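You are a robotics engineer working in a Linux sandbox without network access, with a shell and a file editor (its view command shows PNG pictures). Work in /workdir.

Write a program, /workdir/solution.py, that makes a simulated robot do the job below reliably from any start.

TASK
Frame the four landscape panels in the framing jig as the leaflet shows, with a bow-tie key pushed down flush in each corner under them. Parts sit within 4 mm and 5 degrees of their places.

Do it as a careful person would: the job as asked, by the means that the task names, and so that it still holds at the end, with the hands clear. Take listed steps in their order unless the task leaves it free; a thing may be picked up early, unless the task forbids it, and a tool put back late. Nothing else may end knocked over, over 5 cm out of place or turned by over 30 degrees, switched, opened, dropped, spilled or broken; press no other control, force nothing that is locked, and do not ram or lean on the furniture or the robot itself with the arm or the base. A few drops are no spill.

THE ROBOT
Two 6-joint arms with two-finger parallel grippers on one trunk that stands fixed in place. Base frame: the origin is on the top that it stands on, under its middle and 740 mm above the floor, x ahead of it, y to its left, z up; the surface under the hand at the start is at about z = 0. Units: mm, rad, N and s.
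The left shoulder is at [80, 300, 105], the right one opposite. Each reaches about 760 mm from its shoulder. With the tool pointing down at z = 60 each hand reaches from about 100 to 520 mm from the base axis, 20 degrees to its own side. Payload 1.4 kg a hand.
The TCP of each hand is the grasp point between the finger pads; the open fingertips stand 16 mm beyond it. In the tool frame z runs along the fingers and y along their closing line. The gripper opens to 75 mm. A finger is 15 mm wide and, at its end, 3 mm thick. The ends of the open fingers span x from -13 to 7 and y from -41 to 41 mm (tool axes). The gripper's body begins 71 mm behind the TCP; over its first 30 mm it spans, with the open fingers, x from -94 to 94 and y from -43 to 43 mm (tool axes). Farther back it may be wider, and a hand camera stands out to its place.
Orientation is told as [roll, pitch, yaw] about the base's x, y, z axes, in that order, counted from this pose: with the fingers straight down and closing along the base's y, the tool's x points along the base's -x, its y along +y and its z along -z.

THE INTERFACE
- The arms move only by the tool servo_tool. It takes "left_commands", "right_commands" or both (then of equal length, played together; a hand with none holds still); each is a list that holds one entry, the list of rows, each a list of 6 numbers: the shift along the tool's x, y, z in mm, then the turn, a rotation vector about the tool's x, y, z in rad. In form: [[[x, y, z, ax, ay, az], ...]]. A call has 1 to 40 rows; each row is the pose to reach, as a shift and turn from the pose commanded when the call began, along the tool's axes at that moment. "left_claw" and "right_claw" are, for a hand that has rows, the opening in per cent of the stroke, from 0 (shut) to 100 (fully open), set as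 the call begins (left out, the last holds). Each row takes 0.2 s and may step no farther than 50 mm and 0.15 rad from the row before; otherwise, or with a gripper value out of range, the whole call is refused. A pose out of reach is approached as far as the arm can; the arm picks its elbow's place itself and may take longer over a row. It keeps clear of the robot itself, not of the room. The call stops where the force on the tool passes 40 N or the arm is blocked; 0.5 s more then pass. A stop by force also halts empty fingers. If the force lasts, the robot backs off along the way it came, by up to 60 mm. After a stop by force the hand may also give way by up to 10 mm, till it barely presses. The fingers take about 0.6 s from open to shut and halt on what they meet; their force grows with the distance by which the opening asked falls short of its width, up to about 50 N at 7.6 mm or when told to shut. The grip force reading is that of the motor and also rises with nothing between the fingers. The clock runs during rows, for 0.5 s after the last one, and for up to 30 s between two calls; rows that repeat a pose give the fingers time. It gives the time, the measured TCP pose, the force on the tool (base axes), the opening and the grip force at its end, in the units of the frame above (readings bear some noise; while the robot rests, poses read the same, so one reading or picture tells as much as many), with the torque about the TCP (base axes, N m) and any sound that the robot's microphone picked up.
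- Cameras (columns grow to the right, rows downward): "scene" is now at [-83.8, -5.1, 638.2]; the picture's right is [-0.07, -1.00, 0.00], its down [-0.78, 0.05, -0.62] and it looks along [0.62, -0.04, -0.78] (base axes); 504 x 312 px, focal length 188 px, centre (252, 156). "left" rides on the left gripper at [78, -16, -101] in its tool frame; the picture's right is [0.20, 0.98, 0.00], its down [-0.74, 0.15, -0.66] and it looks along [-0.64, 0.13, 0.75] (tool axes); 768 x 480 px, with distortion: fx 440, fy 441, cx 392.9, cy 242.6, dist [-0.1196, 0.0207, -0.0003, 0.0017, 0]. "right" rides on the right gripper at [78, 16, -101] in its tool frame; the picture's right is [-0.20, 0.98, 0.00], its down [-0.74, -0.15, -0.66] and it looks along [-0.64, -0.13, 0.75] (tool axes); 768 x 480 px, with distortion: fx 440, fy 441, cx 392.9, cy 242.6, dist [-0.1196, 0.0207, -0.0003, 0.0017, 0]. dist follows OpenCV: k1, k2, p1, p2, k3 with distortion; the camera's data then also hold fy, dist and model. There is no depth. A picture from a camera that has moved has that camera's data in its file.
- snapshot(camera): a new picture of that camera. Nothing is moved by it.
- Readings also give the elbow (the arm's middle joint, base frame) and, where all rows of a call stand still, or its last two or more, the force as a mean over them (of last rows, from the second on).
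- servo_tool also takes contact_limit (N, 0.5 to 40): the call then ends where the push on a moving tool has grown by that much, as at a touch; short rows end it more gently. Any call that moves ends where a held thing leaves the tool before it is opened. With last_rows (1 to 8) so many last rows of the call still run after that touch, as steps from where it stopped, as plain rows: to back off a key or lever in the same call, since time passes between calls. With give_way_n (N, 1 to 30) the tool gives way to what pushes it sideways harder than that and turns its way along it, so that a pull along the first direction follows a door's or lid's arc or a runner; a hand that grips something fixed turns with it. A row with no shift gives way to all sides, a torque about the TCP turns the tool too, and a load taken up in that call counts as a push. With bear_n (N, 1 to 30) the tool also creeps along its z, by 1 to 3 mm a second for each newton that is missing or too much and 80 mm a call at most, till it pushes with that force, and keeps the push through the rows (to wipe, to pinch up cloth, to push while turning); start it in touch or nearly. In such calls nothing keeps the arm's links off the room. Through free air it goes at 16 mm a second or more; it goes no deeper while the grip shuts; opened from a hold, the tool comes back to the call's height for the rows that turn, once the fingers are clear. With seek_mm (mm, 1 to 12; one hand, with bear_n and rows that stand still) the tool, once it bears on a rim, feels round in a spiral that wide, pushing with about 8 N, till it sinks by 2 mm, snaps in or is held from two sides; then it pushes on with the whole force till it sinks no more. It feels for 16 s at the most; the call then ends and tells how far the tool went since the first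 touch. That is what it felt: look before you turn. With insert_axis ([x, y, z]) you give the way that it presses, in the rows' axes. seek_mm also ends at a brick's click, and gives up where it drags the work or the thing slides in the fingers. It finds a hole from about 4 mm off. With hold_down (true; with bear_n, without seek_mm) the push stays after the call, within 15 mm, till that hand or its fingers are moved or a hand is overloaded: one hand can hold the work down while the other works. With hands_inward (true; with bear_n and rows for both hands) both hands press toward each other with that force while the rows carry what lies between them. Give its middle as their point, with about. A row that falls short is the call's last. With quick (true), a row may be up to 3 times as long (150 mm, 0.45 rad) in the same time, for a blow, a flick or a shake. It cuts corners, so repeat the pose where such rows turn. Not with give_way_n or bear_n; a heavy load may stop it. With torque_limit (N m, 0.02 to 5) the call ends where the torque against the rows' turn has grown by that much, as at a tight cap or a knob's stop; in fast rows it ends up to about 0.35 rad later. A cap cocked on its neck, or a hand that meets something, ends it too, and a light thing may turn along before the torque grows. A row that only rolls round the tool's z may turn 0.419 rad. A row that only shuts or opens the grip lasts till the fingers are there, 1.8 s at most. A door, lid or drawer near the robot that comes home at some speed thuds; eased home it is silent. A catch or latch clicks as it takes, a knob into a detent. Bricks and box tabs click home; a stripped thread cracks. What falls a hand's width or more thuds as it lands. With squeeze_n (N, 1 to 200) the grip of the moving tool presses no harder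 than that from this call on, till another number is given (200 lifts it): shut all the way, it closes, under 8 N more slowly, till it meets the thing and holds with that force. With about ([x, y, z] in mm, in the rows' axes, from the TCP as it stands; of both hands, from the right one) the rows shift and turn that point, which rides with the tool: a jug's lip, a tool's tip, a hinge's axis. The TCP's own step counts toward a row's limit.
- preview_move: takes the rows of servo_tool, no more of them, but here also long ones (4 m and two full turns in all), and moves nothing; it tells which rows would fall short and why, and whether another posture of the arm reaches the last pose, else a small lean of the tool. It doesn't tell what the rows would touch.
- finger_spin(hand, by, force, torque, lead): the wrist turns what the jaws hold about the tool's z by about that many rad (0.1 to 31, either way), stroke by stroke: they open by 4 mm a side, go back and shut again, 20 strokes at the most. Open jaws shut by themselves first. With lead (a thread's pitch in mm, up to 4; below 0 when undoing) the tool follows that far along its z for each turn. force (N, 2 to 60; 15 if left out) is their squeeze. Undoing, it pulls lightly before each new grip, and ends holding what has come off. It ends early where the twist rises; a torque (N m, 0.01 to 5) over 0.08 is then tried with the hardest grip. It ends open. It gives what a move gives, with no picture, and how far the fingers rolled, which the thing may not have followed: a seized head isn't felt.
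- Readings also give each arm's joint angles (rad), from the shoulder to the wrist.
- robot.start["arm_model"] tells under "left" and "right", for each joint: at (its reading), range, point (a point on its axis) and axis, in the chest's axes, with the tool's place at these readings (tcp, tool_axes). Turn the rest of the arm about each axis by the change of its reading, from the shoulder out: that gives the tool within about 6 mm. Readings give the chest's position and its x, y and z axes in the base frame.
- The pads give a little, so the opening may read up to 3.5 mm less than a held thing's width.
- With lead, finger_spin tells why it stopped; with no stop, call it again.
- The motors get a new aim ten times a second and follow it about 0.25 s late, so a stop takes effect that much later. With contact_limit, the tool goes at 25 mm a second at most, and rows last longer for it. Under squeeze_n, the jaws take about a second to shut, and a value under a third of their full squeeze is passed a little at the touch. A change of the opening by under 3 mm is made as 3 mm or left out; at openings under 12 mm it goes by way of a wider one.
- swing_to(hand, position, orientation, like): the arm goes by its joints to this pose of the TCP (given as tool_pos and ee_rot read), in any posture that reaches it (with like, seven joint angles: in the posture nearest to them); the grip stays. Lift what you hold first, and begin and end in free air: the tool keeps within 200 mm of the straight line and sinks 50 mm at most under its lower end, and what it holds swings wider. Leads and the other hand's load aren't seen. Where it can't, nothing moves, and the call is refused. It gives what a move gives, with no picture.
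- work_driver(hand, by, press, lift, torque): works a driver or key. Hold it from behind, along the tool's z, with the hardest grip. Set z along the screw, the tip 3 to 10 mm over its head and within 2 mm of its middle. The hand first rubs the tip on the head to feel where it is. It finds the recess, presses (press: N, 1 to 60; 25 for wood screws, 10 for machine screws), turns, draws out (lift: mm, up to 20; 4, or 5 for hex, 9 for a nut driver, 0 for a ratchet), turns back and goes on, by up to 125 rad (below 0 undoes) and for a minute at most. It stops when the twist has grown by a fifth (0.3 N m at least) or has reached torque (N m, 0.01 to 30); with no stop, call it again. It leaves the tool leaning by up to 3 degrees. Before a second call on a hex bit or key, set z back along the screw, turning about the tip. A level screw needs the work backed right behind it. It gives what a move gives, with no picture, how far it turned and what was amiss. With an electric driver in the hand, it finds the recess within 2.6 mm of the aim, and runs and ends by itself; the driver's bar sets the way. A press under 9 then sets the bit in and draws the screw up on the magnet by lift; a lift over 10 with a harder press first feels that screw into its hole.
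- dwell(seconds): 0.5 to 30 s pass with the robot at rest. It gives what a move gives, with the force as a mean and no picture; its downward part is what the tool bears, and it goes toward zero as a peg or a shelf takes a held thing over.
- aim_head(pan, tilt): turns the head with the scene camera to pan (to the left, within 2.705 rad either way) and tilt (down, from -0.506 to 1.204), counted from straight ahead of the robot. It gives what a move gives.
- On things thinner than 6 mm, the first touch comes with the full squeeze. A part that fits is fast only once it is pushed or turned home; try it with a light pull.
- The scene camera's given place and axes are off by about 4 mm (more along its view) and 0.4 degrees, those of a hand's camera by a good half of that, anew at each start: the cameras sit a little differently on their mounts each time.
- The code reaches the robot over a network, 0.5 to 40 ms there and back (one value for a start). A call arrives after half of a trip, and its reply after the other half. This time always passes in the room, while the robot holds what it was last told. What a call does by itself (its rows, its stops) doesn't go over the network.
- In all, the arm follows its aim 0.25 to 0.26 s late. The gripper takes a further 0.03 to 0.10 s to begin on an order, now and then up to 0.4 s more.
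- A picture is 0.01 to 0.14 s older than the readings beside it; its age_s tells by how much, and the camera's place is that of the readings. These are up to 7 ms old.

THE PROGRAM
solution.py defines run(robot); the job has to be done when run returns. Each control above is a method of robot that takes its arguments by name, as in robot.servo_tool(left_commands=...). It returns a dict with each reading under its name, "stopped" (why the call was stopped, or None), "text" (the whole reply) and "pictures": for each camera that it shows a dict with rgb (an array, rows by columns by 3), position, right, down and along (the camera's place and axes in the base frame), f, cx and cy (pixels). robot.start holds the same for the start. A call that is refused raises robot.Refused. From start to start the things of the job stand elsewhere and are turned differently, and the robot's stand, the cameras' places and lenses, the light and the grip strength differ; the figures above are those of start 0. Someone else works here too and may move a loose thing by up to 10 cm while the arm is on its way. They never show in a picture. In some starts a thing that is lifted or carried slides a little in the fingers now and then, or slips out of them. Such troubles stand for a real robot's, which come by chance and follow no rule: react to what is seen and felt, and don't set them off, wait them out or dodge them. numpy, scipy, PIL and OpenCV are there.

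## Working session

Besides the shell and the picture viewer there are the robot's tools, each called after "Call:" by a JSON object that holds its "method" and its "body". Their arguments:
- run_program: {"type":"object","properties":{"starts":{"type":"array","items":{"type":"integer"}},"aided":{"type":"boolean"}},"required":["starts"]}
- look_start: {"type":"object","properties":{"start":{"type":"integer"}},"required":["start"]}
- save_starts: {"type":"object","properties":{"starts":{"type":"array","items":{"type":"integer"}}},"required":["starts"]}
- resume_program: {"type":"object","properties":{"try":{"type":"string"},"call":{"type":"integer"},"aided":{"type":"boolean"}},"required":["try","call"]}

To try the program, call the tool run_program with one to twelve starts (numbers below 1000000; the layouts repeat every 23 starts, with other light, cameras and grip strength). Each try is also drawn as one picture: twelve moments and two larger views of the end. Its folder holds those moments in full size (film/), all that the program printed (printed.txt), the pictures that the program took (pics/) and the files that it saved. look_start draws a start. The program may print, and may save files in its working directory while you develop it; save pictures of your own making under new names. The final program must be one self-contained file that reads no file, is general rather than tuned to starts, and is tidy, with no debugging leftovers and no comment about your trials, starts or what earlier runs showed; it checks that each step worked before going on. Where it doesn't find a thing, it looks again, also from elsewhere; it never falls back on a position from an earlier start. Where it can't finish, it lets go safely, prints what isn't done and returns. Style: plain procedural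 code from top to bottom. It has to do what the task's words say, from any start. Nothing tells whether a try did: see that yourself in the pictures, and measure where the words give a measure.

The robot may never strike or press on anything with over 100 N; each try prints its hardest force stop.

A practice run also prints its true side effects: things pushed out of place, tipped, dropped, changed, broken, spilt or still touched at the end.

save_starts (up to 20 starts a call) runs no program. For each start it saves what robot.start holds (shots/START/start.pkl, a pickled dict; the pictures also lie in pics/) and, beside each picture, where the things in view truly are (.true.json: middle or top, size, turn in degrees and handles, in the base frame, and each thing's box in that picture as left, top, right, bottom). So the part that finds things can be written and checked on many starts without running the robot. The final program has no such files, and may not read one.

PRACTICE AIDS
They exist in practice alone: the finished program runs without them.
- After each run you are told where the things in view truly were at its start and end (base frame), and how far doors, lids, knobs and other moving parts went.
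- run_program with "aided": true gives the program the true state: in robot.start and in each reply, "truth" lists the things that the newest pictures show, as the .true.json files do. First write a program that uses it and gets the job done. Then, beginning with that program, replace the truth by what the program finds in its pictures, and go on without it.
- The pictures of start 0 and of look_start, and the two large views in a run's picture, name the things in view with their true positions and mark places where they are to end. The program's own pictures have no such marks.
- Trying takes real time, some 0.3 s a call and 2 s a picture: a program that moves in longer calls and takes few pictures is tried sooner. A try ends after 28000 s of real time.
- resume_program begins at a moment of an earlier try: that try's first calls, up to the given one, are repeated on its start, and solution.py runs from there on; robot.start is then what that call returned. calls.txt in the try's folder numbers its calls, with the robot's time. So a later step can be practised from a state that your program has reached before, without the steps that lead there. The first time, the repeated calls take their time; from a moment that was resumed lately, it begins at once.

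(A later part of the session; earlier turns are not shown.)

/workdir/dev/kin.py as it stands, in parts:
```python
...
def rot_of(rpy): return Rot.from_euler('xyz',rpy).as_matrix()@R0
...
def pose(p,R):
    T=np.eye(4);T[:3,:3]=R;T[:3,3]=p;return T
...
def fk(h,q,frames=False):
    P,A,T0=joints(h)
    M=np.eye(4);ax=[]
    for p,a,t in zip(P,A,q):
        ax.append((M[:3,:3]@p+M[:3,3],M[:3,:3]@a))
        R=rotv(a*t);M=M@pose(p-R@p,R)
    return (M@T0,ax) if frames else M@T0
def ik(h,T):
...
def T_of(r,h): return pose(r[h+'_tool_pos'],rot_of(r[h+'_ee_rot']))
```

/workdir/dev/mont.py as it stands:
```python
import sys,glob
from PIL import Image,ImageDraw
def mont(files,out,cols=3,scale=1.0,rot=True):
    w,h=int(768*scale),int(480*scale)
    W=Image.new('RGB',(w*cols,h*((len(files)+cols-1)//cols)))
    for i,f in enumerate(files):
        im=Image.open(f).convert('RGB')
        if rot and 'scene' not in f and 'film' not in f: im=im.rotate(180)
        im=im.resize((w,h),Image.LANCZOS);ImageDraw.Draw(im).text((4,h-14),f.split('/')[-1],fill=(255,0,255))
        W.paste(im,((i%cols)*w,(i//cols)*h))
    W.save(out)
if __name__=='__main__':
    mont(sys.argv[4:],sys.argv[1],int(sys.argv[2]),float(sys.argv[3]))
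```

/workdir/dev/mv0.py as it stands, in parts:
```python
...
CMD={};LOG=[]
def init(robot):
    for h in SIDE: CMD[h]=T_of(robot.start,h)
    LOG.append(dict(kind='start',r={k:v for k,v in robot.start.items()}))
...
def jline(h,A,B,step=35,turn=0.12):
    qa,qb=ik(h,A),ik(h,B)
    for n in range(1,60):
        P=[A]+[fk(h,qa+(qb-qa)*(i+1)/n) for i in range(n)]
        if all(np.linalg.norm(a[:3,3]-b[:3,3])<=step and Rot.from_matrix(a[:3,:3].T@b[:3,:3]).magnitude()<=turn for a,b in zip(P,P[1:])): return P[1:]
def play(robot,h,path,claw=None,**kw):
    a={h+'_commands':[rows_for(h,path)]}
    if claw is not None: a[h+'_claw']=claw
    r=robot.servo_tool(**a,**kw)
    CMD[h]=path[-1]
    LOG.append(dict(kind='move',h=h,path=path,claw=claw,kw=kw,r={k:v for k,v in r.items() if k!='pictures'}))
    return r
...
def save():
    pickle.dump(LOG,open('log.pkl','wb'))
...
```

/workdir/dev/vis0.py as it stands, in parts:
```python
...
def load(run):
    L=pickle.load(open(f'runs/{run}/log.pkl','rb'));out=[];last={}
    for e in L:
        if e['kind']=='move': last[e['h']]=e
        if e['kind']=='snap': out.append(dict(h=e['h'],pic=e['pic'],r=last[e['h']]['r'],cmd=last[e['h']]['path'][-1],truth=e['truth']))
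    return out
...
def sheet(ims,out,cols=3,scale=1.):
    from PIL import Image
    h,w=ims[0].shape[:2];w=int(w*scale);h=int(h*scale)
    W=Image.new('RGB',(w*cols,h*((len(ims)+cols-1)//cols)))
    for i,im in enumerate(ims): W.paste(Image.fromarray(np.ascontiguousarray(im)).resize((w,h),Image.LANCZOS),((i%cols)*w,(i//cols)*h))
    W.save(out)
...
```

Call:
{"method": "run_program", "body": {"starts": [3,5], "aided": true}}

```text
start 3: the program ran to its end; ended at 61 s after 67 calls; force stops 0; side effects: none; picture: runs/007_start3/film.png
truly, at the start (base frame, mm): framing jig middle [315.0, -150.0, 13.0], turned -90.0 degrees; long frame rail middle [315.0, 66.0, 27.0], turned 0.0 degrees; short frame rail middle [433.0, 220.0, 27.0], turned 90.0 degrees; bow-tie key middle [124.0, -29.0, 7.0], turned 63.0 degrees; bow-tie key middle [254.0, 356.0, 7.0], turned 0.0 degrees; long frame rail middle [315.0, -366.0, 27.0], turned 180.0 degrees; short frame rail middle [444.0, -585.0, 27.0], turned 79.0 degrees; bow-tie key middle [316.0, -615.0, 16.0], turned 42.0 degrees; bow-tie key middle [166.0, -590.0, 16.0], turned 126.0 degrees; green landscape panel middle [350.0, -510.0, 21.0], turned 177.0 degrees; yellow landscape panel middle [267.0, 210.0, 21.0], turned -1.0 degrees; orange landscape panel middle [222.0, -480.0, 21.0], turned -41.0 degrees; blue landscape panel middle [350.0, 210.0, 21.0], turned 3.0 degrees; moulding board middle [315.0, 180.0, 5.0], turned -90.0 degrees; framing leaflet middle [613.0, -330.0, 133.0], turned -87.0 degrees; picture board middle [315.0, -480.0, 5.0], turned -90.0 degrees
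truly, at the end (base frame, mm): framing jig middle [315.0, -150.0, 13.0], turned -90.0 degrees; long frame rail middle [315.0, 66.0, 27.0], turned 0.0 degrees; short frame rail middle [433.0, 220.0, 27.0], turned 90.0 degrees; bow-tie key middle [124.0, -29.0, 7.0], turned 63.0 degrees; bow-tie key middle [254.0, 356.0, 7.0], turned 0.0 degrees; long frame rail middle [315.0, -366.0, 27.0], turned 180.0 degrees; short frame rail middle [444.0, -585.0, 27.0], turned 79.0 degrees; bow-tie key middle [166.0, -590.0, 16.0], turned 126.0 degrees; green landscape panel middle [350.0, -510.0, 21.0], turned 177.0 degrees; yellow landscape panel middle [267.0, 210.0, 21.0], turned -1.0 degrees; orange landscape panel middle [222.0, -480.0, 21.0], turned -41.0 degrees; blue landscape panel middle [350.0, 210.0, 21.0], turned 3.0 degrees; moulding board middle [315.0, 180.0, 5.0], turned -90.0 degrees; picture board middle [315.0, -480.0, 5.0], turned -90.0 degrees; framing leaflet middle [613.0, -330.0, 133.0], turned -87.0 degrees; paint pail lid middle [778.0, 307.0, 171.0], turned 12.0 degrees
 [-0.77 -0.02 -0.74 -0.49 -0.6  -0.49] qread [-0.7 -0.  -0.7 -0.6 -0.5 -0.5] F [-0.1, 0.9, -0.1] 33.9
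cmd [0. 0. 0. 0. 0. 0.] q [-0.35  0.   -0.4  -0.21 -0.35 -0.21] qread [-0.4 -0.  -0.4 -0.2 -0.4 -0.2] F [1.9, 0.0, 2.6] 35.4
dither [0.08 0.15 0.09 0.09 0.11 0.07] 41.0
dither [-0.11  0.17 -0.03  0.26 -0.11 -0.01] 46.5
 right cmd [ 330. -200.  100.] [ 0.  -0.1  0.7] got [329.2, -200.6, 99.4] [0.002, -0.094, 0.7] F [0.0, -0.2, 0.2] w 38.1 0.1 stop None t 47.5
 right cmd [ 330. -200.  100.] [ 0.  -0.1  0.7] got [329.0, -200.8, 99.4] [0.003, -0.094, 0.7] F [-1.5, -0.1, -1.2] w 15.1 0.1 stop None t 48.4
 right cmd [ 330. -200.  100.] [ 0.  -0.1  0.7] got [329.1, -200.7, 99.5] [0.002, -0.094, 0.7] F [0.3, -0.1, -0.6] w 11.1 0.1 stop None t 49.2
 right cmd [ 330. -200.  100.] [ 0.  -0.1  0.7] got [328.9, -200.8, 99.5] [0.003, -0.092, 0.7] F [-1.3, 0.0, -1.4] w 8.6 0.1 stop None t 50.5
 right cmd [ 330. -200.  100.] [ 0.  -0.1  0.7] got [328.9, -200.8, 99.5] [0.003, -0.092, 0.7] F [-1.8, -0.4, -0.7] w 8.6 0.0 stop None t 51.2
 right cmd [ 330. -200.  100.] [ 0.  -0.1  0.7] got [329.0, -200.6, 99.6] [0.002, -0.094, 0.7] F [-0.1, -0.6, 0.2] w 3.2 0.0 stop None t 52.2
 right cmd [ 330. -200.  100.] [ 0.  -0.1  0.7] got [329.0, -200.6, 99.6] [0.002, -0.094, 0.7] F [1.0, 0.1, 0.0] w 0.0 41.6 stop None t 53.0
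 right cmd [ 330. -200.  100.] [ 0.  -0.1  0.7] got [329.0, -200.6, 99.6] [0.002, -0.094, 0.7] F [0.6, -0.7, 0.0] w 21.9 0.1 stop None t 54.0
 right cmd [ 330. -200.  100.] [ 0.  -0.1  0.7] got [329.0, -200.5, 99.6] [0.002, -0.094, 0.7] F [-0.3, -0.7, -0.1] w 75.1 0.0 stop None t 55.1
 left cmd [397.6 295.6 122.3] [-0.005  0.014  0.001] got [397.7, 295.3, 122.3] [-0.005, 0.014, 0.001] F [-0.2, 0.4, 1.0] w 38.1 0.1 stop None t 56.1
 left cmd [397.6 295.6 122.3] [-0.005  0.014  0.001] got [397.7, 295.3, 122.3] [-0.005, 0.014, 0.001] F [-0.5, 0.6, -0.8] w 15.1 0.2 stop None t 57.0
 left cmd [397.6 295.6 122.3] [-0.005  0.014  0.001] got [397.7, 295.3, 122.3] [-0.005, 0.014, 0.001] F [0.5, -0.1, 0.0] w 11.1 0.0 stop None t 57.8
 left cmd [397.6 295.6 122.3] [-0.005  0.014  0.001] got [397.7, 295.2, 122.3] [-0.005, 0.014, 0.001] F [-0.2, 1.0, 0.5] w 0.0 41.8 stop None t 58.8
 left cmd [397.6 295.6 122.3] [-0.005  0.014  0.001] got [397.7, 295.2, 122.3] [-0.005, 0.014, 0.001] F [-1.1, 0.7, -0.7] w 21.9 0.0 stop None t 59.8
 left cmd [397.6 295.6 122.3] [-0.005  0.014  0.001] got [397.7, 295.2, 122.3] [-0.005, 0.014, 0.001] F [0.8, -0.4, 0.2] w 75.1 0.1 stop None t 60.9

start 5: the program ran to its end; ended at 62 s after 67 calls; force stops 0; side effects: none; picture: runs/007_start5/film.png
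truly, at the start (base frame, mm): framing jig middle [315.0, -150.0, 13.0], turned -90.0 degrees; long frame rail middle [297.0, 88.0, 27.0], turned -1.0 degrees; short frame rail middle [417.0, 240.0, 27.0], turned 89.0 degrees; bow-tie key middle [191.0, 159.0, 16.0], turned 33.0 degrees; bow-tie key middle [217.0, 333.0, 16.0], turned 168.0 degrees; long frame rail middle [303.0, -386.0, 27.0], turned 176.0 degrees; short frame rail middle [410.0, -547.0, 27.0], turned 86.0 degrees; bow-tie key middle [153.0, -468.0, 16.0], turned -3.0 degrees; bow-tie key middle [151.0, -549.0, 16.0], turned 19.0 degrees; green landscape panel middle [328.0, -532.0, 21.0], turned 173.0 degrees; yellow landscape panel middle [251.0, 233.0, 21.0], turned -2.0 degrees; orange landscape panel middle [214.0, -608.0, 21.0], turned -9.0 degrees; blue landscape panel middle [333.0, 265.0, 21.0], turned -7.0 degrees; moulding board middle [299.0, 202.0, 5.0], turned -91.0 degrees; framing leaflet middle [629.0, -293.0, 133.0], turned -88.0 degrees; picture board middle [295.0, -500.0, 5.0], turned -94.0 degrees
truly, at the end (base frame, mm): framing jig middle [315.0, -150.0, 13.0], turned -90.0 degrees; long frame rail middle [297.0, 88.0, 27.0], turned -1.0 degrees; short frame rail middle [417.0, 240.0, 27.0], turned 89.0 degrees; bow-tie key middle [191.0, 159.0, 16.0], turned 33.0 degrees; bow-tie key middle [217.0, 333.0, 16.0], turned 168.0 degrees; long frame rail middle [303.0, -386.0, 27.0], turned 176.0 degrees; short frame rail middle [410.0, -547.0, 27.0], turned 86.0 degrees; bow-tie key middle [151.0, -549.0, 16.0], turned 19.0 degrees; green landscape panel middle [328.0, -532.0, 21.0], turned 173.0 degrees; yellow landscape panel middle [251.0, 233.0, 21.0], turned -2.0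 degrees; orange landscape panel middle [214.0, -608.0, 21.0], turned -9.0 degrees; blue landscape panel middle [333.0, 265.0, 21.0], turned -7.0 degrees; moulding board middle [299.0, 202.0, 5.0], turned -91.0 degrees; framing leaflet middle [629.0, -293.0, 133.0], turned -88.0 degrees; picture board middle [295.0, -500.0, 5.0], turned -94.0 degrees; paint pail middle [778.0, 307.0, 88.0], turned 12.0 degrees
-0.7  -0.47 -0.71 -0.7 ] qread [-0.8 -0.1 -0.7 -0.6 -0.7 -0.7] F [0.3, 0.4, 0.0] 34.0
cmd [0. 0. 0. 0. 0. 0.] q [-0.23 -0.18 -0.47 -0.37 -0.39 -0.48] qread [-0.2 -0.2 -0.5 -0.3 -0.4 -0.4] F [0.4, -0.3, 0.6] 35.6
dither [-0.2   0.21 -0.1   0.06 -0.18  0.02] 41.1
dither [-0.04  0.26 -0.09  0.08 -0.02  0.18] 46.7
 right cmd [ 330. -200.  100.] [ 0.  -0.1  0.7] got [330.1, -200.1, 99.2] [0.002, -0.096, 0.696] F [0.1, -0.1, -0.1] w 37.9 0.0 stop None t 47.6
 right cmd [ 330. -200.  100.] [ 0.  -0.1  0.7] got [330.1, -200.2, 99.2] [0.002, -0.096, 0.696] F [0.4, 0.3, -0.2] w 15.0 0.0 stop None t 48.6
 right cmd [ 330. -200.  100.] [ 0.  -0.1  0.7] got [330.2, -200.2, 99.2] [0.002, -0.096, 0.696] F [-0.5, -0.4, -1.2] w 11.1 0.0 stop None t 49.4
 right cmd [ 330. -200.  100.] [ 0.  -0.1  0.7] got [330.0, -199.6, 99.2] [0.002, -0.098, 0.696] F [-1.5, -0.2, -1.6] w 9.9 0.1 stop None t 50.7
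 right cmd [ 330. -200.  100.] [ 0.  -0.1  0.7] got [330.0, -199.7, 99.2] [0.002, -0.098, 0.696] F [-1.9, -0.6, -0.5] w 7.6 0.0 stop None t 52.0
 right cmd [ 330. -200.  100.] [ 0.  -0.1  0.7] got [330.0, -199.7, 99.2] [0.002, -0.098, 0.696] F [-0.8, -1.1, -0.3] w 2.8 0.1 stop None t 53.3
 right cmd [ 330. -200.  100.] [ 0.  -0.1  0.7] got [330.1, -199.8, 99.2] [0.002, -0.098, 0.696] F [-0.1, -0.2, -0.2] w 0.0 45.5 stop None t 54.1
 right cmd [ 330. -200.  100.] [ 0.  -0.1  0.7] got [330.1, -199.9, 99.3] [0.002, -0.098, 0.696] F [-0.4, 0.7, -1.2] w 22.0 0.0 stop None t 55.1
 right cmd [ 330. -200.  100.] [ 0.  -0.1  0.7] got [330.2, -200.0, 99.3] [0.002, -0.098, 0.696] F [-0.7, 0.1, -0.2] w 75.0 0.1 stop None t 56.3
 left cmd [396.5 295.1 114.4] [-0.009  0.018  0.002] got [396.5, 294.8, 114.4] [-0.009, 0.018, 0.002] F [0.9, 0.4, 0.2] w 37.9 0.2 stop None t 57.3
 left cmd [396.5 295.1 114.4] [-0.009  0.018  0.002] got [396.5, 294.7, 114.4] [-0.009, 0.018, 0.002] F [0.6, 1.0, -0.2] w 15.0 0.1 stop None t 58.3
 left cmd [396.5 295.1 114.4] [-0.009  0.018  0.002] got [396.5, 294.7, 114.4] [-0.009, 0.018, 0.0] F [0.3, 0.0, -0.3] w 11.1 0.0 stop None t 59.2
 left cmd [396.5 295.1 114.4] [-0.009  0.018  0.002] got [396.5, 294.7, 114.4] [-0.009, 0.018, 0.0] F [0.4, 0.4, 0.3] w 0.0 45.4 stop None t 60.2
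 left cmd [396.5 295.1 114.4] [-0.009  0.018  0.002] got [396.5, 294.7, 114.4] [-0.009, 0.018, 0.0] F [0.6, 0.5, 0.4] w 22.0 0.1 stop None t 61.2
 left cmd [396.5 295.1 114.4] [-0.009  0.018  0.002] got [396.5, 294.7, 114.4] [-0.009, 0.018, 0.0] F [0.5, 0.5, 0.2] w 75.0 0.0 stop None t 62.2
```

```bash
cd /workdir; ls runs; cat runs/007*/printed.txt; head -37 runs/008*/printed.txt | cut -c1-110
```

```text
002_start1
004_start0
005_start3
006_start3
007_start3
007_start5
cmd [0. 0. 0. 0. 0. 0.] q [-0.29  0.35  0.03  0.    0.14  0.21] qread [-0.3  0.4 -0.   0.1  0.2  0.2] F [2.9, -0.3, 0.5] 2.7
cmd [1.5 1.5 1.5 1.5 1.5 1.5] q [1.43 0.83 1.24 1.11 1.39 1.25] qread [1.4 0.8 1.3 1.  1.4 1.3] F [-2.0, -1.5, -0.4] 3.4
cmd [1.6 1.6 1.6 1.6 1.6 1.6] q [1.61 1.07 1.4  1.12 1.4  1.42] qread [1.6 1.1 1.4 1.2 1.4 1.4] F [2.1, 0.5, 1.4] 4.2
cmd [1.7 1.7 1.7 1.7 1.7 1.7] q [1.67 1.07 1.58 1.23 1.43 1.48] qread [1.7 1.1 1.6 1.3 1.4 1.4] F [-1.1, -1.1, 0.1] 4.9
cmd [1.8 1.8 1.8 1.8 1.8 1.8] q [1.62 1.24 1.55 1.65 1.36 1.43] qread [1.7 1.2 1.6 1.6 1.4 1.4] F [-0.8, -0.6, -0.2] 5.6
cmd [1.9 1.9 1.9 1.9 1.9 1.9] q [1.59 1.48 1.55 1.83 1.36 1.4 ] qread [1.6 1.4 1.7 1.8 1.4 1.4] F [-1.9, -0.8, 0.4] 6.4
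cmd [2. 2. 2. 2. 2. 2.] q [1.66 1.37 1.7  1.66 1.38 1.47] qread [1.7 1.4 1.7 1.7 1.4 1.5] F [0.2, -0.3, 2.1] 7.1
cmd [2.2 2.2 2.2 2.2 2.2 2.2] q [2.07 1.69 1.83 2.04 1.81 1.81] qread [2.  1.7 1.8 2.1 1.8 1.7] F [2.5, 1.5, 0.6] 7.8
cmd [2.4 2.4 2.4 2.4 2.4 2.4] q [2.34 1.94 1.87 2.27 2.08 2.03] qread [2.3 2.  1.9 2.2 2.1 2. ] F [0.5, -1.1, 1.2] 8.6
cmd [1.5 1.5 1.5 1.5 1.5 1.5] q [1.97 1.92 1.92 1.77 1.88 1.89] qread [2.  2.  1.8 1.8 1.9 1.9] F [-2.6, -0.8, -1.3] 9.3
cmd [1.2 1.2 1.2 1.2 1.2 1.2] q [1.56 1.88 1.63 1.73 1.48 1.59] qread [1.6 1.9 1.6 1.8 1.5 1.6] F [-0.9, 0.5, -2.6] 10.0
cmd [1. 1. 1. 1. 1. 1.] q [1.39 1.78 1.38 1.44 1.41 1.54] qread [1.4 1.8 1.4 1.4 1.5 1.5] F [-3.1, 0.4, -2.5] 10.8
cmd [0.8 0.8 0.8 0.8 0.8 0.8] q [1.2  1.59 1.26 1.17 1.35 1.53] qread [1.2 1.6 1.2 1.2 1.4 1.5] F [-1.1, 0.3, -2.0] 11.5
cmd [0.6 0.6 0.6 0.6 0.6 0.6] q [1.05 1.39 1.01 1.   1.03 0.97] qread [1.  1.4 1.  1.  1.1 1. ] F [-0.8, 2.0, -2.6] 12.4
cmd [0.4 0.4 0.4 0.4 0.4 0.4] q [0.7  1.27 0.72 0.8  0.71 0.86] qread [0.7 1.2 0.8 0.6 0.8 0.9] F [0.7, 1.5, -1.3] 13.2
cmd [0.2 0.2 0.2 0.2 0.2 0.2] q [0.53 0.96 0.58 0.61 0.61 0.37] qread [0.5 1.  0.5 0.6 0.6 0.3] F [-0.7, 0.8, -0.7] 13.9
cmd [0. 0. 0. 0. 0. 0.] q [0.32 0.75 0.47 0.4  0.43 0.27] qread [0.3 0.7 0.5 0.3 0.4 0.2] F [0.9, 1.5, -1.5] 14.6
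cmd [-0.2 -0.2 -0.2 -0.2 -0.2 -0.2] q [0.14 0.63 0.14 0.23 0.23 0.22] qread [0.2 0.6 0.2 0.2 0.3 0.2] F [-1.0, -0.3, -2.3] 15.3
cmd [-0.4 -0.4 -0.4 -0.4 -0.4 -0.4] q [-0.    0.37 -0.04 -0.12  0.09  0.22] qread [-0.   0.4 -0.  -0.2  0.1  0.2] F [-1.8, 0.1, -1.2] 16.1
cmd [-0.4 -0.4 -0.4 -0.4 -0.4 -0.4] q [-0.01  0.39 -0.06 -0.12  0.09  0.21] qread [-0.   0.4 -0.  -0.2  0.1  0.2] F [0.1, 1.1, -1.2] 16.8
cmd [-0.4 -0.4 -0.4 -0.4 -0.4 -0.4] q [-0.03  0.38 -0.07 -0.09  0.09  0.19] qread [-0.   0.4 -0.  -0.2  0.1  0.2] F [0.8, -0.4, -0.4] 17.5
cmd [-1.4 -1.4 -1.4 -1.4 -1.4 -1.4] q [-1.11 -0.48 -1.12 -0.76 -1.07 -1.12] qread [-1.1 -0.5 -1.1 -0.9 -1.  -1.1] F [2.3, 3.3, 0.1] 18.3
cmd [-2.4 -2.4 -2.4 -2.4 -2.4 -2.4] q [-2.21 -1.72 -1.79 -2.12 -1.99 -1.9 ] qread [-2.3 -1.7 -1.7 -2.1 -2.  -2. ] F [0.1, 0.9, -0.9] 19.0
cmd [-1. -1. -1. -1. -1. -1.] q [-1.51 -1.65 -1.32 -1.37 -1.15 -1.36] qread [-1.5 -1.6 -1.3 -1.3 -1.2 -1.5] F [1.1, 0.5, 2.3] 19.7
cmd [0. 0. 0. 0. 0. 0.] q [-0.41 -0.74 -0.11 -0.27 -0.26 -0.54] qread [-0.4 -0.8 -0.  -0.3 -0.2 -0.6] F [1.4, -0.4, 2.1] 20.5
cmd [1. 1. 1. 1. 1. 1.] q [0.52 0.45 0.66 0.82 0.53 0.19] qread [0.6 0.5 0.7 0.9 0.6 0.2] F [-1.6, -1.6, 0.6] 21.2
[0.57 0.52 0.62 0.91 0.56 0.23]
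cmd [2. 2. 2. 2. 2. 2.] q [1.77 1.42 1.57 1.77 1.69 1.46] qread [1.7 1.4 1.6 1.8 1.7 1.4] F [0.7, -0.1, 0.9] 26.2
cmd [-2. -2. -2. -2. -2. -2.] q [-1.67 -1.15 -1.7  -1.5  -1.47 -1.73] qread [-1.6 -1.1 -1.7 -1.5 -1.4 -1.7] F [-0.7, 0.3, -1.4] 27.8
cmd [0.5 0.5 0.5 0.5 0.5 0.5] q [ 0.13  0.07 -0.01  0.26  0.1  -0.05] qread [ 0.2 -0.  -0.   0.2  0.2  0. ] F [0.4, -1.4, 0.5] 29.3
cmd [1.5 1.5 1.5 1.5 1.5 1.5] q [1.23 0.91 1.12 1.06 1.24 1.16] qread [1.3 0.9 1.2 1.  1.3 1.2] F [-0.1, -0.2, 2.7] 30.9
cmd [0. 0. 0. 0. 0. 0.] q [0.4  0.84 0.34 0.6  0.47 0.18] qread [0.4 0.8 0.4 0.6 0.5 0.2] F [-0.5, 0.5, -1.3] 32.4
cmd [-1. -1. -1. -1. -1. -1.] q [-0.77 -0.02 -0.74 -0.49 -0.6  -0.49] qread [-0.7 -0.  -0.7 -0.6 -0.5 -0.5] F [-0.1, 0.9, -0.1] 33.9
cmd [0. 0. 0. 0. 0. 0.] q [-0.35  0.   -0.4  -0.21 -0.35 -0.21] qread [-0.4 -0.  -0.4 -0.2 -0.4 -0.2] F [1.9, 0.0, 2.6] 35.4
dither [0.08 0.15 0.09 0.09 0.11 0.07] 41.0
dither [-0.11  0.17 -0.03  0.26 -0.11 -0.01] 46.5
 right cmd [ 330. -200.  100.] [ 0.  -0.1  0.7] got [329.2, -200.6, 99.4] [0.002, -0.094, 0.7] F [0.0, -0.2, 0.2] w 38.1 0.1 stop None t 47.5
 right cmd [ 330. -200.  100.] [ 0.  -0.1  0.7] got [329.0, -200.8, 99.4] [0.003, -0.094, 0.7] F [-1.5, -0.1, -1.2] w 15.1 0.1 stop None t 48.4
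 right cmd [ 330. -200.  100.] [ 0.  -0.1  0.7] got [329.1, -200.7, 99.5] [0.002, -0.094, 0.7] F [0.3, -0.1, -0.6] w 11.1 0.1 stop None t 49.2
 right cmd [ 330. -200.  100.] [ 0.  -0.1  0.7] got [328.9, -200.8, 99.5] [0.003, -0.092, 0.7] F [-1.3, 0.0, -1.4] w 8.6 0.1 stop None t 50.5
 right cmd [ 330. -200.  100.] [ 0.  -0.1  0.7] got [328.9, -200.8, 99.5] [0.003, -0.092, 0.7] F [-1.8, -0.4, -0.7] w 8.6 0.0 stop None t 51.2
 right cmd [ 330. -200.  100.] [ 0.  -0.1  0.7] got [329.0, -200.6, 99.6] [0.002, -0.094, 0.7] F [-0.1, -0.6, 0.2] w 3.2 0.0 stop None t 52.2
 right cmd [ 330. -200.  100.] [ 0.  -0.1  0.7] got [329.0, -200.6, 99.6] [0.002, -0.094, 0.7] F [1.0, 0.1, 0.0] w 0.0 41.6 stop None t 53.0
 right cmd [ 330. -200.  100.] [ 0.  -0.1  0.7] got [329.0, -200.6, 99.6] [0.002, -0.094, 0.7] F [0.6, -0.7, 0.0] w 21.9 0.1 stop None t 54.0
 right cmd [ 330. -200.  100.] [ 0.  -0.1  0.7] got [329.0, -200.5, 99.6] [0.002, -0.094, 0.7] F [-0.3, -0.7, -0.1] w 75.1 0.0 stop None t 55.1
 left cmd [397.6 295.6 122.3] [-0.005  0.014  0.001] got [397.7, 295.3, 122.3] [-0.005, 0.014, 0.001] F [-0.2, 0.4, 1.0] w 38.1 0.1 stop None t 56.1
 left cmd [397.6 295.6 122.3] [-0.005  0.014  0.001] got [397.7, 295.3, 122.3] [-0.005, 0.014, 0.001] F [-0.5, 0.6, -0.8] w 15.1 0.2 stop None t 57.0
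 left cmd [397.6 295.6 122.3] [-0.005  0.014  0.001] got [397.7, 295.3, 122.3] [-0.005, 0.014, 0.001] F [0.5, -0.1, 0.0] w 11.1 0.0 stop None t 57.8
 left cmd [397.6 295.6 122.3] [-0.005  0.014  0.001] got [397.7, 295.2, 122.3] [-0.005, 0.014, 0.001] F [-0.2, 1.0, 0.5] w 0.0 41.8 stop None t 58.8
 left cmd [397.6 295.6 122.3] [-0.005  0.014  0.001] got [397.7, 295.2, 122.3] [-0.005, 0.014, 0.001] F [-1.1, 0.7, -0.7] w 21.9 0.0 stop None t 59.8
 left cmd [397.6 295.6 122.3] [-0.005  0.014  0.001] got [397.7, 295.2, 122.3] [-0.005, 0.014, 0.001] F [0.8, -0.4, 0.2] w 75.1 0.1 stop None t 60.9
cmd [0. 0. 0. 0. 0. 0.] q [-0.23  0.7  -0.27  0.2   0.11  0.27] qread [-0.2  0.7 -0.3  0.2  0.2  0.3] F [3.4, 1.2, 0.9] 2.7
cmd [1.5 1.5 1.5 1.5 1.5 1.5] q [1.28 0.91 0.99 1.08 1.04 1.33] qread [1.3 0.9 1.  1.  1.1 1.3] F [1.3, -0.7, 1.9] 3.5
cmd [1.6 1.6 1.6 1.6 1.6 1.6] q [1.42 0.92 1.18 1.07 0.98 1.46] qread [1.5 0.9 1.2 1.  1.1 1.5] F [0.4, -0.5, 0.7] 4.2
cmd [1.7 1.7 1.7 1.7 1.7 1.7] q [1.52 1.55 1.14 1.48 1.22 1.56] qread [1.5 1.5 1.2 1.4 1.2 1.5] F [-0.2, -0.6, 0.3] 4.9
cmd [1.8 1.8 1.8 1.8 1.8 1.8] q [1.58 1.49 1.28 1.42 1.17 1.5 ] qread [1.6 1.5 1.3 1.4 1.2 1.5] F [1.5, -0.2, 0.6] 5.7
cmd [1.9 1.9 1.9 1.9 1.9 1.9] q [1.77 1.63 1.29 1.59 1.5  1.57] qread [1.7 1.6 1.3 1.6 1.5 1.6] F [0.5, -1.7, -1.2] 6.4
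cmd [2. 2. 2. 2. 2. 2.] q [1.93 1.56 1.69 1.47 1.44 1.73] qread [1.9 1.6 1.6 1.6 1.5 1.8] F [0.9, -0.3, 1.7] 7.2
cmd [2.2 2.2 2.2 2.2 2.2 2.2] q [2.1  1.68 1.87 1.69 1.84 2.02] qread [2.1 1.7 1.9 1.7 1.8 2. ] F [0.6, -0.2, 1.2] 7.9
cmd [2.4 2.4 2.4 2.4 2.4 2.4] q [2.26 2.11 1.92 1.94 2.04 2.18] qread [2.2 2.1 2.  1.8 2.  2.2] F [0.3, -0.3, 0.7] 8.6
cmd [1.5 1.5 1.5 1.5 1.5 1.5] q [1.85 2.09 1.92 1.72 1.86 1.88] qread [1.8 2.1 1.9 1.8 1.9 1.8] F [-1.8, -0.3, -2.1] 9.4
cmd [1.2 1.2 1.2 1.2 1.2 1.2] q [1.48 2.02 1.87 1.58 1.67 1.57] qread [1.5 2.1 1.9 1.6 1.7 1.6] F [0.1, 0.3, -1.4] 10.1
cmd [1. 1. 1. 1. 1. 1.] q [1.31 1.73 1.67 1.28 1.55 1.62] qread [1.3 1.8 1.7 1.3 1.6 1.6] F [0.6, 1.2, -2.3] 10.9
cmd [0.8 0.8 0.8 0.8 0.8 0.8] q [1.05 1.54 1.28 1.27 1.12 0.97] qread [1.1 1.6 1.3 1.3 1.2 1. ] F [-1.3, 0.7, -1.8] 11.6
cmd [0.6 0.6 0.6 0.6 0.6 0.6] q [0.96 1.57 0.89 1.25 1.01 1.  ] qread [0.9 1.6 0.9 1.3 1.  1. ] F [0.2, 0.6, -2.7] 12.3
cmd [0.4 0.4 0.4 0.4 0.4 0.4] q [0.62 1.26 0.85 0.99 0.81 0.84] qread [0.7 1.2 0.9 1.  0.9 0.8] F [-1.0, 0.2, -1.2] 13.1
cmd [0.2 0.2 0.2 0.2 0.2 0.2] q [0.52 0.92 0.72 0.68 0.81 0.86] qread [0.5 0.9 0.7 0.6 0.8 0.8] F [-0.6, 0.5, -0.9] 13.8
cmd [0. 0. 0. 0. 0. 0.] q [0.32 0.97 0.1  0.81 0.52 0.39] qread [0.3 0.9 0.2 0.6 0.6 0.3] F [2.1, 1.0, -0.4] 14.6
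cmd [-0.2 -0.2 -0.2 -0.2 -0.2 -0.2] q [0.04 0.59 0.16 0.42 0.28 0.24] qread [0.1 0.6 0.2 0.5 0.3 0.2] F [-0.5, 1.2, -3.3] 15.3
cmd [-0.4 -0.4 -0.4 -0.4 -0.4 -0.4] q [-0.04  0.29  0.13  0.07  0.18  0.23] qread [-0.1  0.3  0.1  0.1  0.2  0.2] F [-0.5, -0.7, -1.2] 16.1
cmd [-0.4 -0.4 -0.4 -0.4 -0.4 -0.4] q [-0.1   0.32  0.07  0.13  0.07  0.17] qread [-0.1  0.3  0.1  0.1  0.1  0.2] F [-0.3, 0.5, -1.0] 16.8
cmd [-0.4 -0.4 -0.4 -0.4 -0.4 -0.4] q [-0.11  0.34  0.05  0.14  0.07  0.16] qread [-0.1  0.3  0.1  0.1  0.1  0.2] F [0.2, -0.4, -0.5] 17.5
cmd [-1.4 -1.4 -1.4 -1.4 -1.4 -1.4] q [-1.02 -0.39 -1.17 -0.78 -0.79 -0.92] qread [-1.  -0.4 -1.1 -0.7 -0.8 -1. ] F [-4.5, 0.1, -3.7] 18.3
cmd [-2.4 -2.4 -2.4 -2.4 -2.4 -2.4] q [-2.24 -1.46 -1.95 -1.83 -1.89 -2.12] qread [-2.3 -1.5 -1.9 -1.8 -1.9 -2.2] F [0.4, -0.4, -1.9] 19.0
cmd [-1. -1. -1. -1. -1. -1.] q [-1.3  -1.38 -1.64 -1.34 -1.26 -1.26] qread [-1.3 -1.4 -1.6 -1.3 -1.3 -1.3] F [-0.5, -1.3, -0.2] 19.8
cmd [0. 0. 0. 0. 0. 0.] q [-0.19 -0.47 -0.59 -0.4  -0.48 -0.43] qread [-0.1 -0.5 -0.5 -0.5 -0.4 -0.4] F [-2.2, -2.0, 0.2] 20.5
cmd [1. 1. 1. 1. 1. 1.] q [0.76 0.52 0.56 0.43 0.54 0.55] qread [0.8 0.5 0.6 0.3 0.6 0.5] F [1.8, 0.5, 1.2] 21.2
[0.8  0.47 0.66 0.38 0.54 0.58]
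cmd [2. 2. 2. 2. 2. 2.] q [1.82 1.65 1.61 1.6  1.73 1.97] qread [1.8 1.7 1.6 1.7 1.8 2. ] F [-2.6, -2.3, 0.0] 26.3
cmd [-2. -2. -2. -2. -2. -2.] q [-1.76 -1.21 -1.73 -1.47 -1.64 -1.54] qread [-1.8 -1.1 -1.8 -1.4 -1.6 -1.5] F [-0.7, 0.1, -1.6] 27.9
cmd [0.5 0.5 0.5 0.5 0.5 0.5] q [ 0.34  0.04 -0.04 -0.04  0.15  0.45] qread [ 0.4  0.1 -0.1 -0.1  0.2  0.5] F [0.4, -0.2, 0.9] 29.4
cmd [1.5 1.5 1.5 1.5 1.5 1.5] q [1.34 1.04 0.98 1.01 1.05 1.27] qread [1.3 1.  1.  1.  1.  1.3] F [1.9, 1.0, 2.1] 30.9
cmd [0. 0. 0. 0. 0. 0.] q [0.08 0.85 0.33 0.51 0.38 0.15] qread [0.1 0.9 0.3 0.6 0.3 0.1] F [2.4, 1.2, 0.8] 32.5
cmd [-1. -1. -1. -1. -1. -1.] q [-0.87 -0.16 -0.7  -0.47 -0.71 -0.7 ] qread [-0.8 -0.1 -0.7 -0.6 -0.7 -0.7] F [0.3, 0.4, 0.0] 34.0
cmd [0. 0. 0. 0. 0. 0.] q [-0.23 -0.18 -0.47 -0.37 -0.39 -0.48] qread [-0.2 -0.2 -0.5 -0.3 -0.4 -0.4] F [0.4, -0.3, 0.6] 35.6
dither [-0.2   0.21 -0.1   0.06 -0.18  0.02] 41.1
dither [-0.04  0.26 -0.09  0.08 -0.02  0.18] 46.7
 right cmd [ 330. -200.  100.] [ 0.  -0.1  0.7] got [330.1, -200.1, 99.2] [0.002, -0.096, 0.696] F [0.1, -0.1, -0.1] w 37.9 0.0 stop None t 47.6
 right cmd [ 330. -200.  100.] [ 0.  -0.1  0.7] got [330.1, -200.2, 99.2] [0.002, -0.096, 0.696] F [0.4, 0.3, -0.2] w 15.0 0.0 stop None t 48.6
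 right cmd [ 330. -200.  100.] [ 0.  -0.1  0.7] got [330.2, -200.2, 99.2] [0.002, -0.096, 0.696] F [-0.5, -0.4, -1.2] w 11.1 0.0 stop None t 49.4
 right cmd [ 330. -200.  100.] [ 0.  -0.1  0.7] got [330.0, -199.6, 99.2] [0.002, -0.098, 0.696] F [-1.5, -0.2, -1.6] w 9.9 0.1 stop None t 50.7
 right cmd [ 330. -200.  100.] [ 0.  -0.1  0.7] got [330.0, -199.7, 99.2] [0.002, -0.098, 0.696] F [-1.9, -0.6, -0.5] w 7.6 0.0 stop None t 52.0
 right cmd [ 330. -200.  100.] [ 0.  -0.1  0.7] got [330.0, -199.7, 99.2] [0.002, -0.098, 0.696] F [-0.8, -1.1, -0.3] w 2.8 0.1 stop None t 53.3
 right cmd [ 330. -200.  100.] [ 0.  -0.1  0.7] got [330.1, -199.8, 99.2] [0.002, -0.098, 0.696] F [-0.1, -0.2, -0.2] w 0.0 45.5 stop None t 54.1
 right cmd [ 330. -200.  100.] [ 0.  -0.1  0.7] got [330.1, -199.9, 99.3] [0.002, -0.098, 0.696] F [-0.4, 0.7, -1.2] w 22.0 0.0 stop None t 55.1
 right cmd [ 330. -200.  100.] [ 0.  -0.1  0.7] got [330.2, -200.0, 99.3] [0.002, -0.098, 0.696] F [-0.7, 0.1, -0.2] w 75.0 0.1 stop None t 56.3
 left cmd [396.5 295.1 114.4] [-0.009  0.018  0.002] got [396.5, 294.8, 114.4] [-0.009, 0.018, 0.002] F [0.9, 0.4, 0.2] w 37.9 0.2 stop None t 57.3
 left cmd [396.5 295.1 114.4] [-0.009  0.018  0.002] got [396.5, 294.7, 114.4] [-0.009, 0.018, 0.002] F [0.6, 1.0, -0.2] w 15.0 0.1 stop None t 58.3
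 left cmd [396.5 295.1 114.4] [-0.009  0.018  0.002] got [396.5, 294.7, 114.4] [-0.009, 0.018, 0.0] F [0.3, 0.0, -0.3] w 11.1 0.0 stop None t 59.2
 left cmd [396.5 295.1 114.4] [-0.009  0.018  0.002] got [396.5, 294.7, 114.4] [-0.009, 0.018, 0.0] F [0.4, 0.4, 0.3] w 0.0 45.4 stop None t 60.2
 left cmd [396.5 295.1 114.4] [-0.009  0.018  0.002] got [396.5, 294.7, 114.4] [-0.009, 0.018, 0.0] F [0.6, 0.5, 0.4] w 22.0 0.1 stop None t 61.2
 left cmd [396.5 295.1 114.4] [-0.009  0.018  0.002] got [396.5, 294.7, 114.4] [-0.009, 0.018, 0.0] F [0.5, 0.5, 0.2] w 75.0 0.0 stop None t 62.2head: cannot open 'runs/008*/printed.txt' for reading: No such file or directory
```

```bash
cd /workdir; cat > dev/exp3.py <<'E'
def run(robot):
    init(robot)
    h='right'
    T=pose([330,-200,90],rot_of([0,-0.1,0.7]))
    r=play(robot,h,jline(h,CMD[h],T)+[T])
    q0=ik(h,T);rng=np.random.default_rng(1);res={}
    sg=np.array([1,1,-1,1,1,1.])
    prof={'ramp2':[-2.5,-2.5,-1.25,0,0],'slow':[-2,-2,-1.6,-1.2,-.8,-.4,0,0],'step':[-1.5,-1.5,0,0],
      'dith':[1.5,-1.35,1.2,-1.05,.9,-.75,.6,-.45,.3,0],
      'dith2':[s*a for a,s in zip(np.linspace(1.6,.3,20),[1,-1]*10)]+[0]}
    for name,pr in prof.items():
        E=[];P=[]
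        for k in range(8):
            qt=q0+np.radians(rng.uniform(-.25,.25,6))*(k>=3)
            r=play(robot,h,[fk(h,qt+np.radians(a)*sg) for a in pr])
            E.append(np.degrees(ik(h,T_of(r,h))-qt));P.append(T_of(r,h)[:3,3]-fk(h,qt)[:3,3])
        res[name]=(E,P)
        print(name,'same',np.std(P[:3],0).round(2),'all: mean',np.mean(E,0).round(2),'sd',np.std(E,0).round(2),'mm',np.mean(P,0).round(1),np.std(P,0).round(2))
    save()
E
cat dev/kin.py dev/mv0.py dev/exp3.py > solution.py
cat > dev/t5.py <<'E'
from vis0 import *
for h,box in(('left',((240,250,290,300),(475,290,525,340))),('right',((235,295,285,345),(475,250,525,300)))):
    ims=[]
    for b in box:
        for s in range(12):
            d=pickle.load(open(f'shots/{s}/start.pkl','rb'));im=d['pictures'][h]['rgb'][::-1,::-1][b[1]:b[3],b[0]:b[2]].copy()
            im=np.array(Image.fromarray(im).resize((150,150),Image.BICUBIC));im[75,::4]=255;im[::4,75]=255;ims.append(im)
    sheet(ims,f'pics/{h}.png',12)
W=Image.new('RGB',(1800,600));W.paste(Image.open('pics/left.png'),(0,0));W.paste(Image.open('pics/right.png'),(0,300));W.save('pics/a.png')
E
PYTHONPATH=dev python3 dev/t5.py
```

```text
(no output)
```

Call:
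{"method": "run_program", "body": {"starts": [5], "aided": true}}

```text
start 5: the program ran to its end; ended at 101 s after 41 calls; force stops 0; side effects: none; picture: runs/008_start5/film.png
truly, at the start (base frame, mm): framing jig middle [315.0, -150.0, 13.0], turned -90.0 degrees; long frame rail middle [297.0, 88.0, 27.0], turned -1.0 degrees; short frame rail middle [417.0, 240.0, 27.0], turned 89.0 degrees; bow-tie key middle [191.0, 159.0, 16.0], turned 33.0 degrees; bow-tie key middle [217.0, 333.0, 16.0], turned 168.0 degrees; long frame rail middle [303.0, -386.0, 27.0], turned 176.0 degrees; short frame rail middle [410.0, -547.0, 27.0], turned 86.0 degrees; bow-tie key middle [153.0, -468.0, 16.0], turned -3.0 degrees; bow-tie key middle [151.0, -549.0, 16.0], turned 19.0 degrees; green landscape panel middle [328.0, -532.0, 21.0], turned 173.0 degrees; yellow landscape panel middle [251.0, 233.0, 21.0], turned -2.0 degrees; orange landscape panel middle [214.0, -608.0, 21.0], turned -9.0 degrees; blue landscape panel middle [333.0, 265.0, 21.0], turned -7.0 degrees; moulding board middle [299.0, 202.0, 5.0], turned -91.0 degrees; framing leaflet middle [629.0, -293.0, 133.0], turned -88.0 degrees; picture board middle [295.0, -500.0, 5.0], turned -94.0 degrees
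truly, at the end (base frame, mm): framing jig middle [315.0, -150.0, 13.0], turned -90.0 degrees; long frame rail middle [297.0, 88.0, 27.0], turned -1.0 degrees; short frame rail middle [417.0, 240.0, 27.0], turned 89.0 degrees; bow-tie key middle [191.0, 159.0, 16.0], turned 33.0 degrees; bow-tie key middle [217.0, 333.0, 16.0], turned 168.0 degrees; long frame rail middle [303.0, -386.0, 27.0], turned 176.0 degrees; short frame rail middle [410.0, -547.0, 27.0], turned 86.0 degrees; bow-tie key middle [151.0, -549.0, 16.0], turned 19.0 degrees; green landscape panel middle [328.0, -532.0, 21.0], turned 173.0 degrees; yellow landscape panel middle [251.0, 233.0, 21.0], turned -2.0 degrees; orange landscape panel middle [214.0, -608.0, 21.0], turned -9.0 degrees; blue landscape panel middle [333.0, 265.0, 21.0], turned -7.0 degrees; moulding board middle [299.0, 202.0, 5.0], turned -91.0 degrees; framing leaflet middle [629.0, -293.0, 133.0], turned -88.0 degrees; picture board middle [295.0, -500.0, 5.0], turned -94.0 degrees; paint pail middle [778.0, 307.0, 88.0], turned 12.0 degrees
ramp2 same [0.16 0.26 0.21] all: mean [-0.19 -0.56  0.7  -0.47 -0.46 -0.25] sd [0.12 0.13 0.17 0.1  0.12 0.09] mm [-1.2 -0.2 -0.4] [0.48 0.25 0.31]
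slow same [0.45 0.22 0.22] all: mean [-0.29 -0.5   0.57 -0.48 -0.59 -0.26] sd [0.1  0.21 0.22 0.16 0.14 0.15] mm [-0.6 -0.2 -0.2] [0.48 0.37 0.23]
step same [0.22 0.37 0.26] all: mean [-0.14 -0.51  0.59 -0.33 -0.24 -0.22] sd [0.1  0.13 0.14 0.21 0.12 0.16] mm [-1.1 -0.6 -0.1] [0.41 0.37 0.46]
dith same [0.37 0.26 0.22] all: mean [ 0.04  0.13  0.08 -0.02  0.1   0.17] sd [0.04 0.1  0.1  0.09 0.06 0.09] mm [-0.3 -0.1 -0.9] [0.29 0.29 0.28]
dith2 same [0.21 0.21 0.08] all: mean [ 0.07  0.09  0.16 -0.1   0.1   0.11] sd [0.05 0.04 0.04 0.05 0.08 0.1 ] mm [-0.4 -0.  -1.1] [0.26 0.31 0.13]
```

View /workdir/pics/a.png

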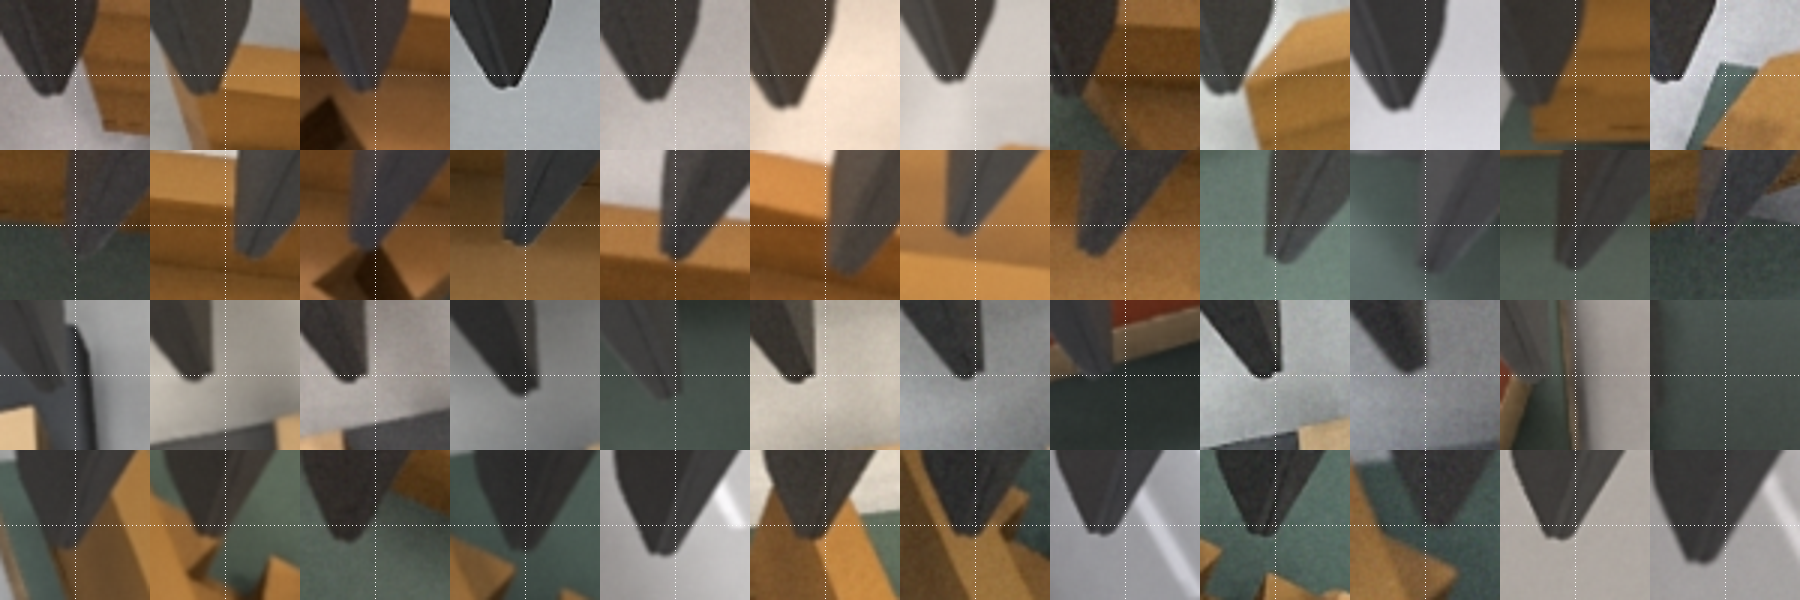

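```bash
cd /workdir; ls dev runs; python3 dev/mont.py pics/a.png 2 1 $(ls runs/007_start5/pics/*right.png | sed -n '2p;3p;8p;10p'); for s in 4 7 10 11 12 22; do python3 -c "
import pickle;d=pickle.load(open('shots/$s/start.pkl','rb'));print($s,d['right_grip_width'],d['left_grip_width'])"; done
```

```text
dev:
base0.py
exp1.py
exp2.py
exp3.py
jigfit.pkl
kin.py
kin_test.py
mont.py
mv0.py
railfit.pkl
t1.py
t2.py
t3.py
t4.py
t5.py
vis0.py

runs:
002_start1
004_start0
005_start3
006_start3
007_start3
007_start5
008_start5
4 75.0 75.0
7 74.9 74.9
10 75.0 75.0
11 75.0 75.0
12 75.2 75.2
22 75.0 75.0
```

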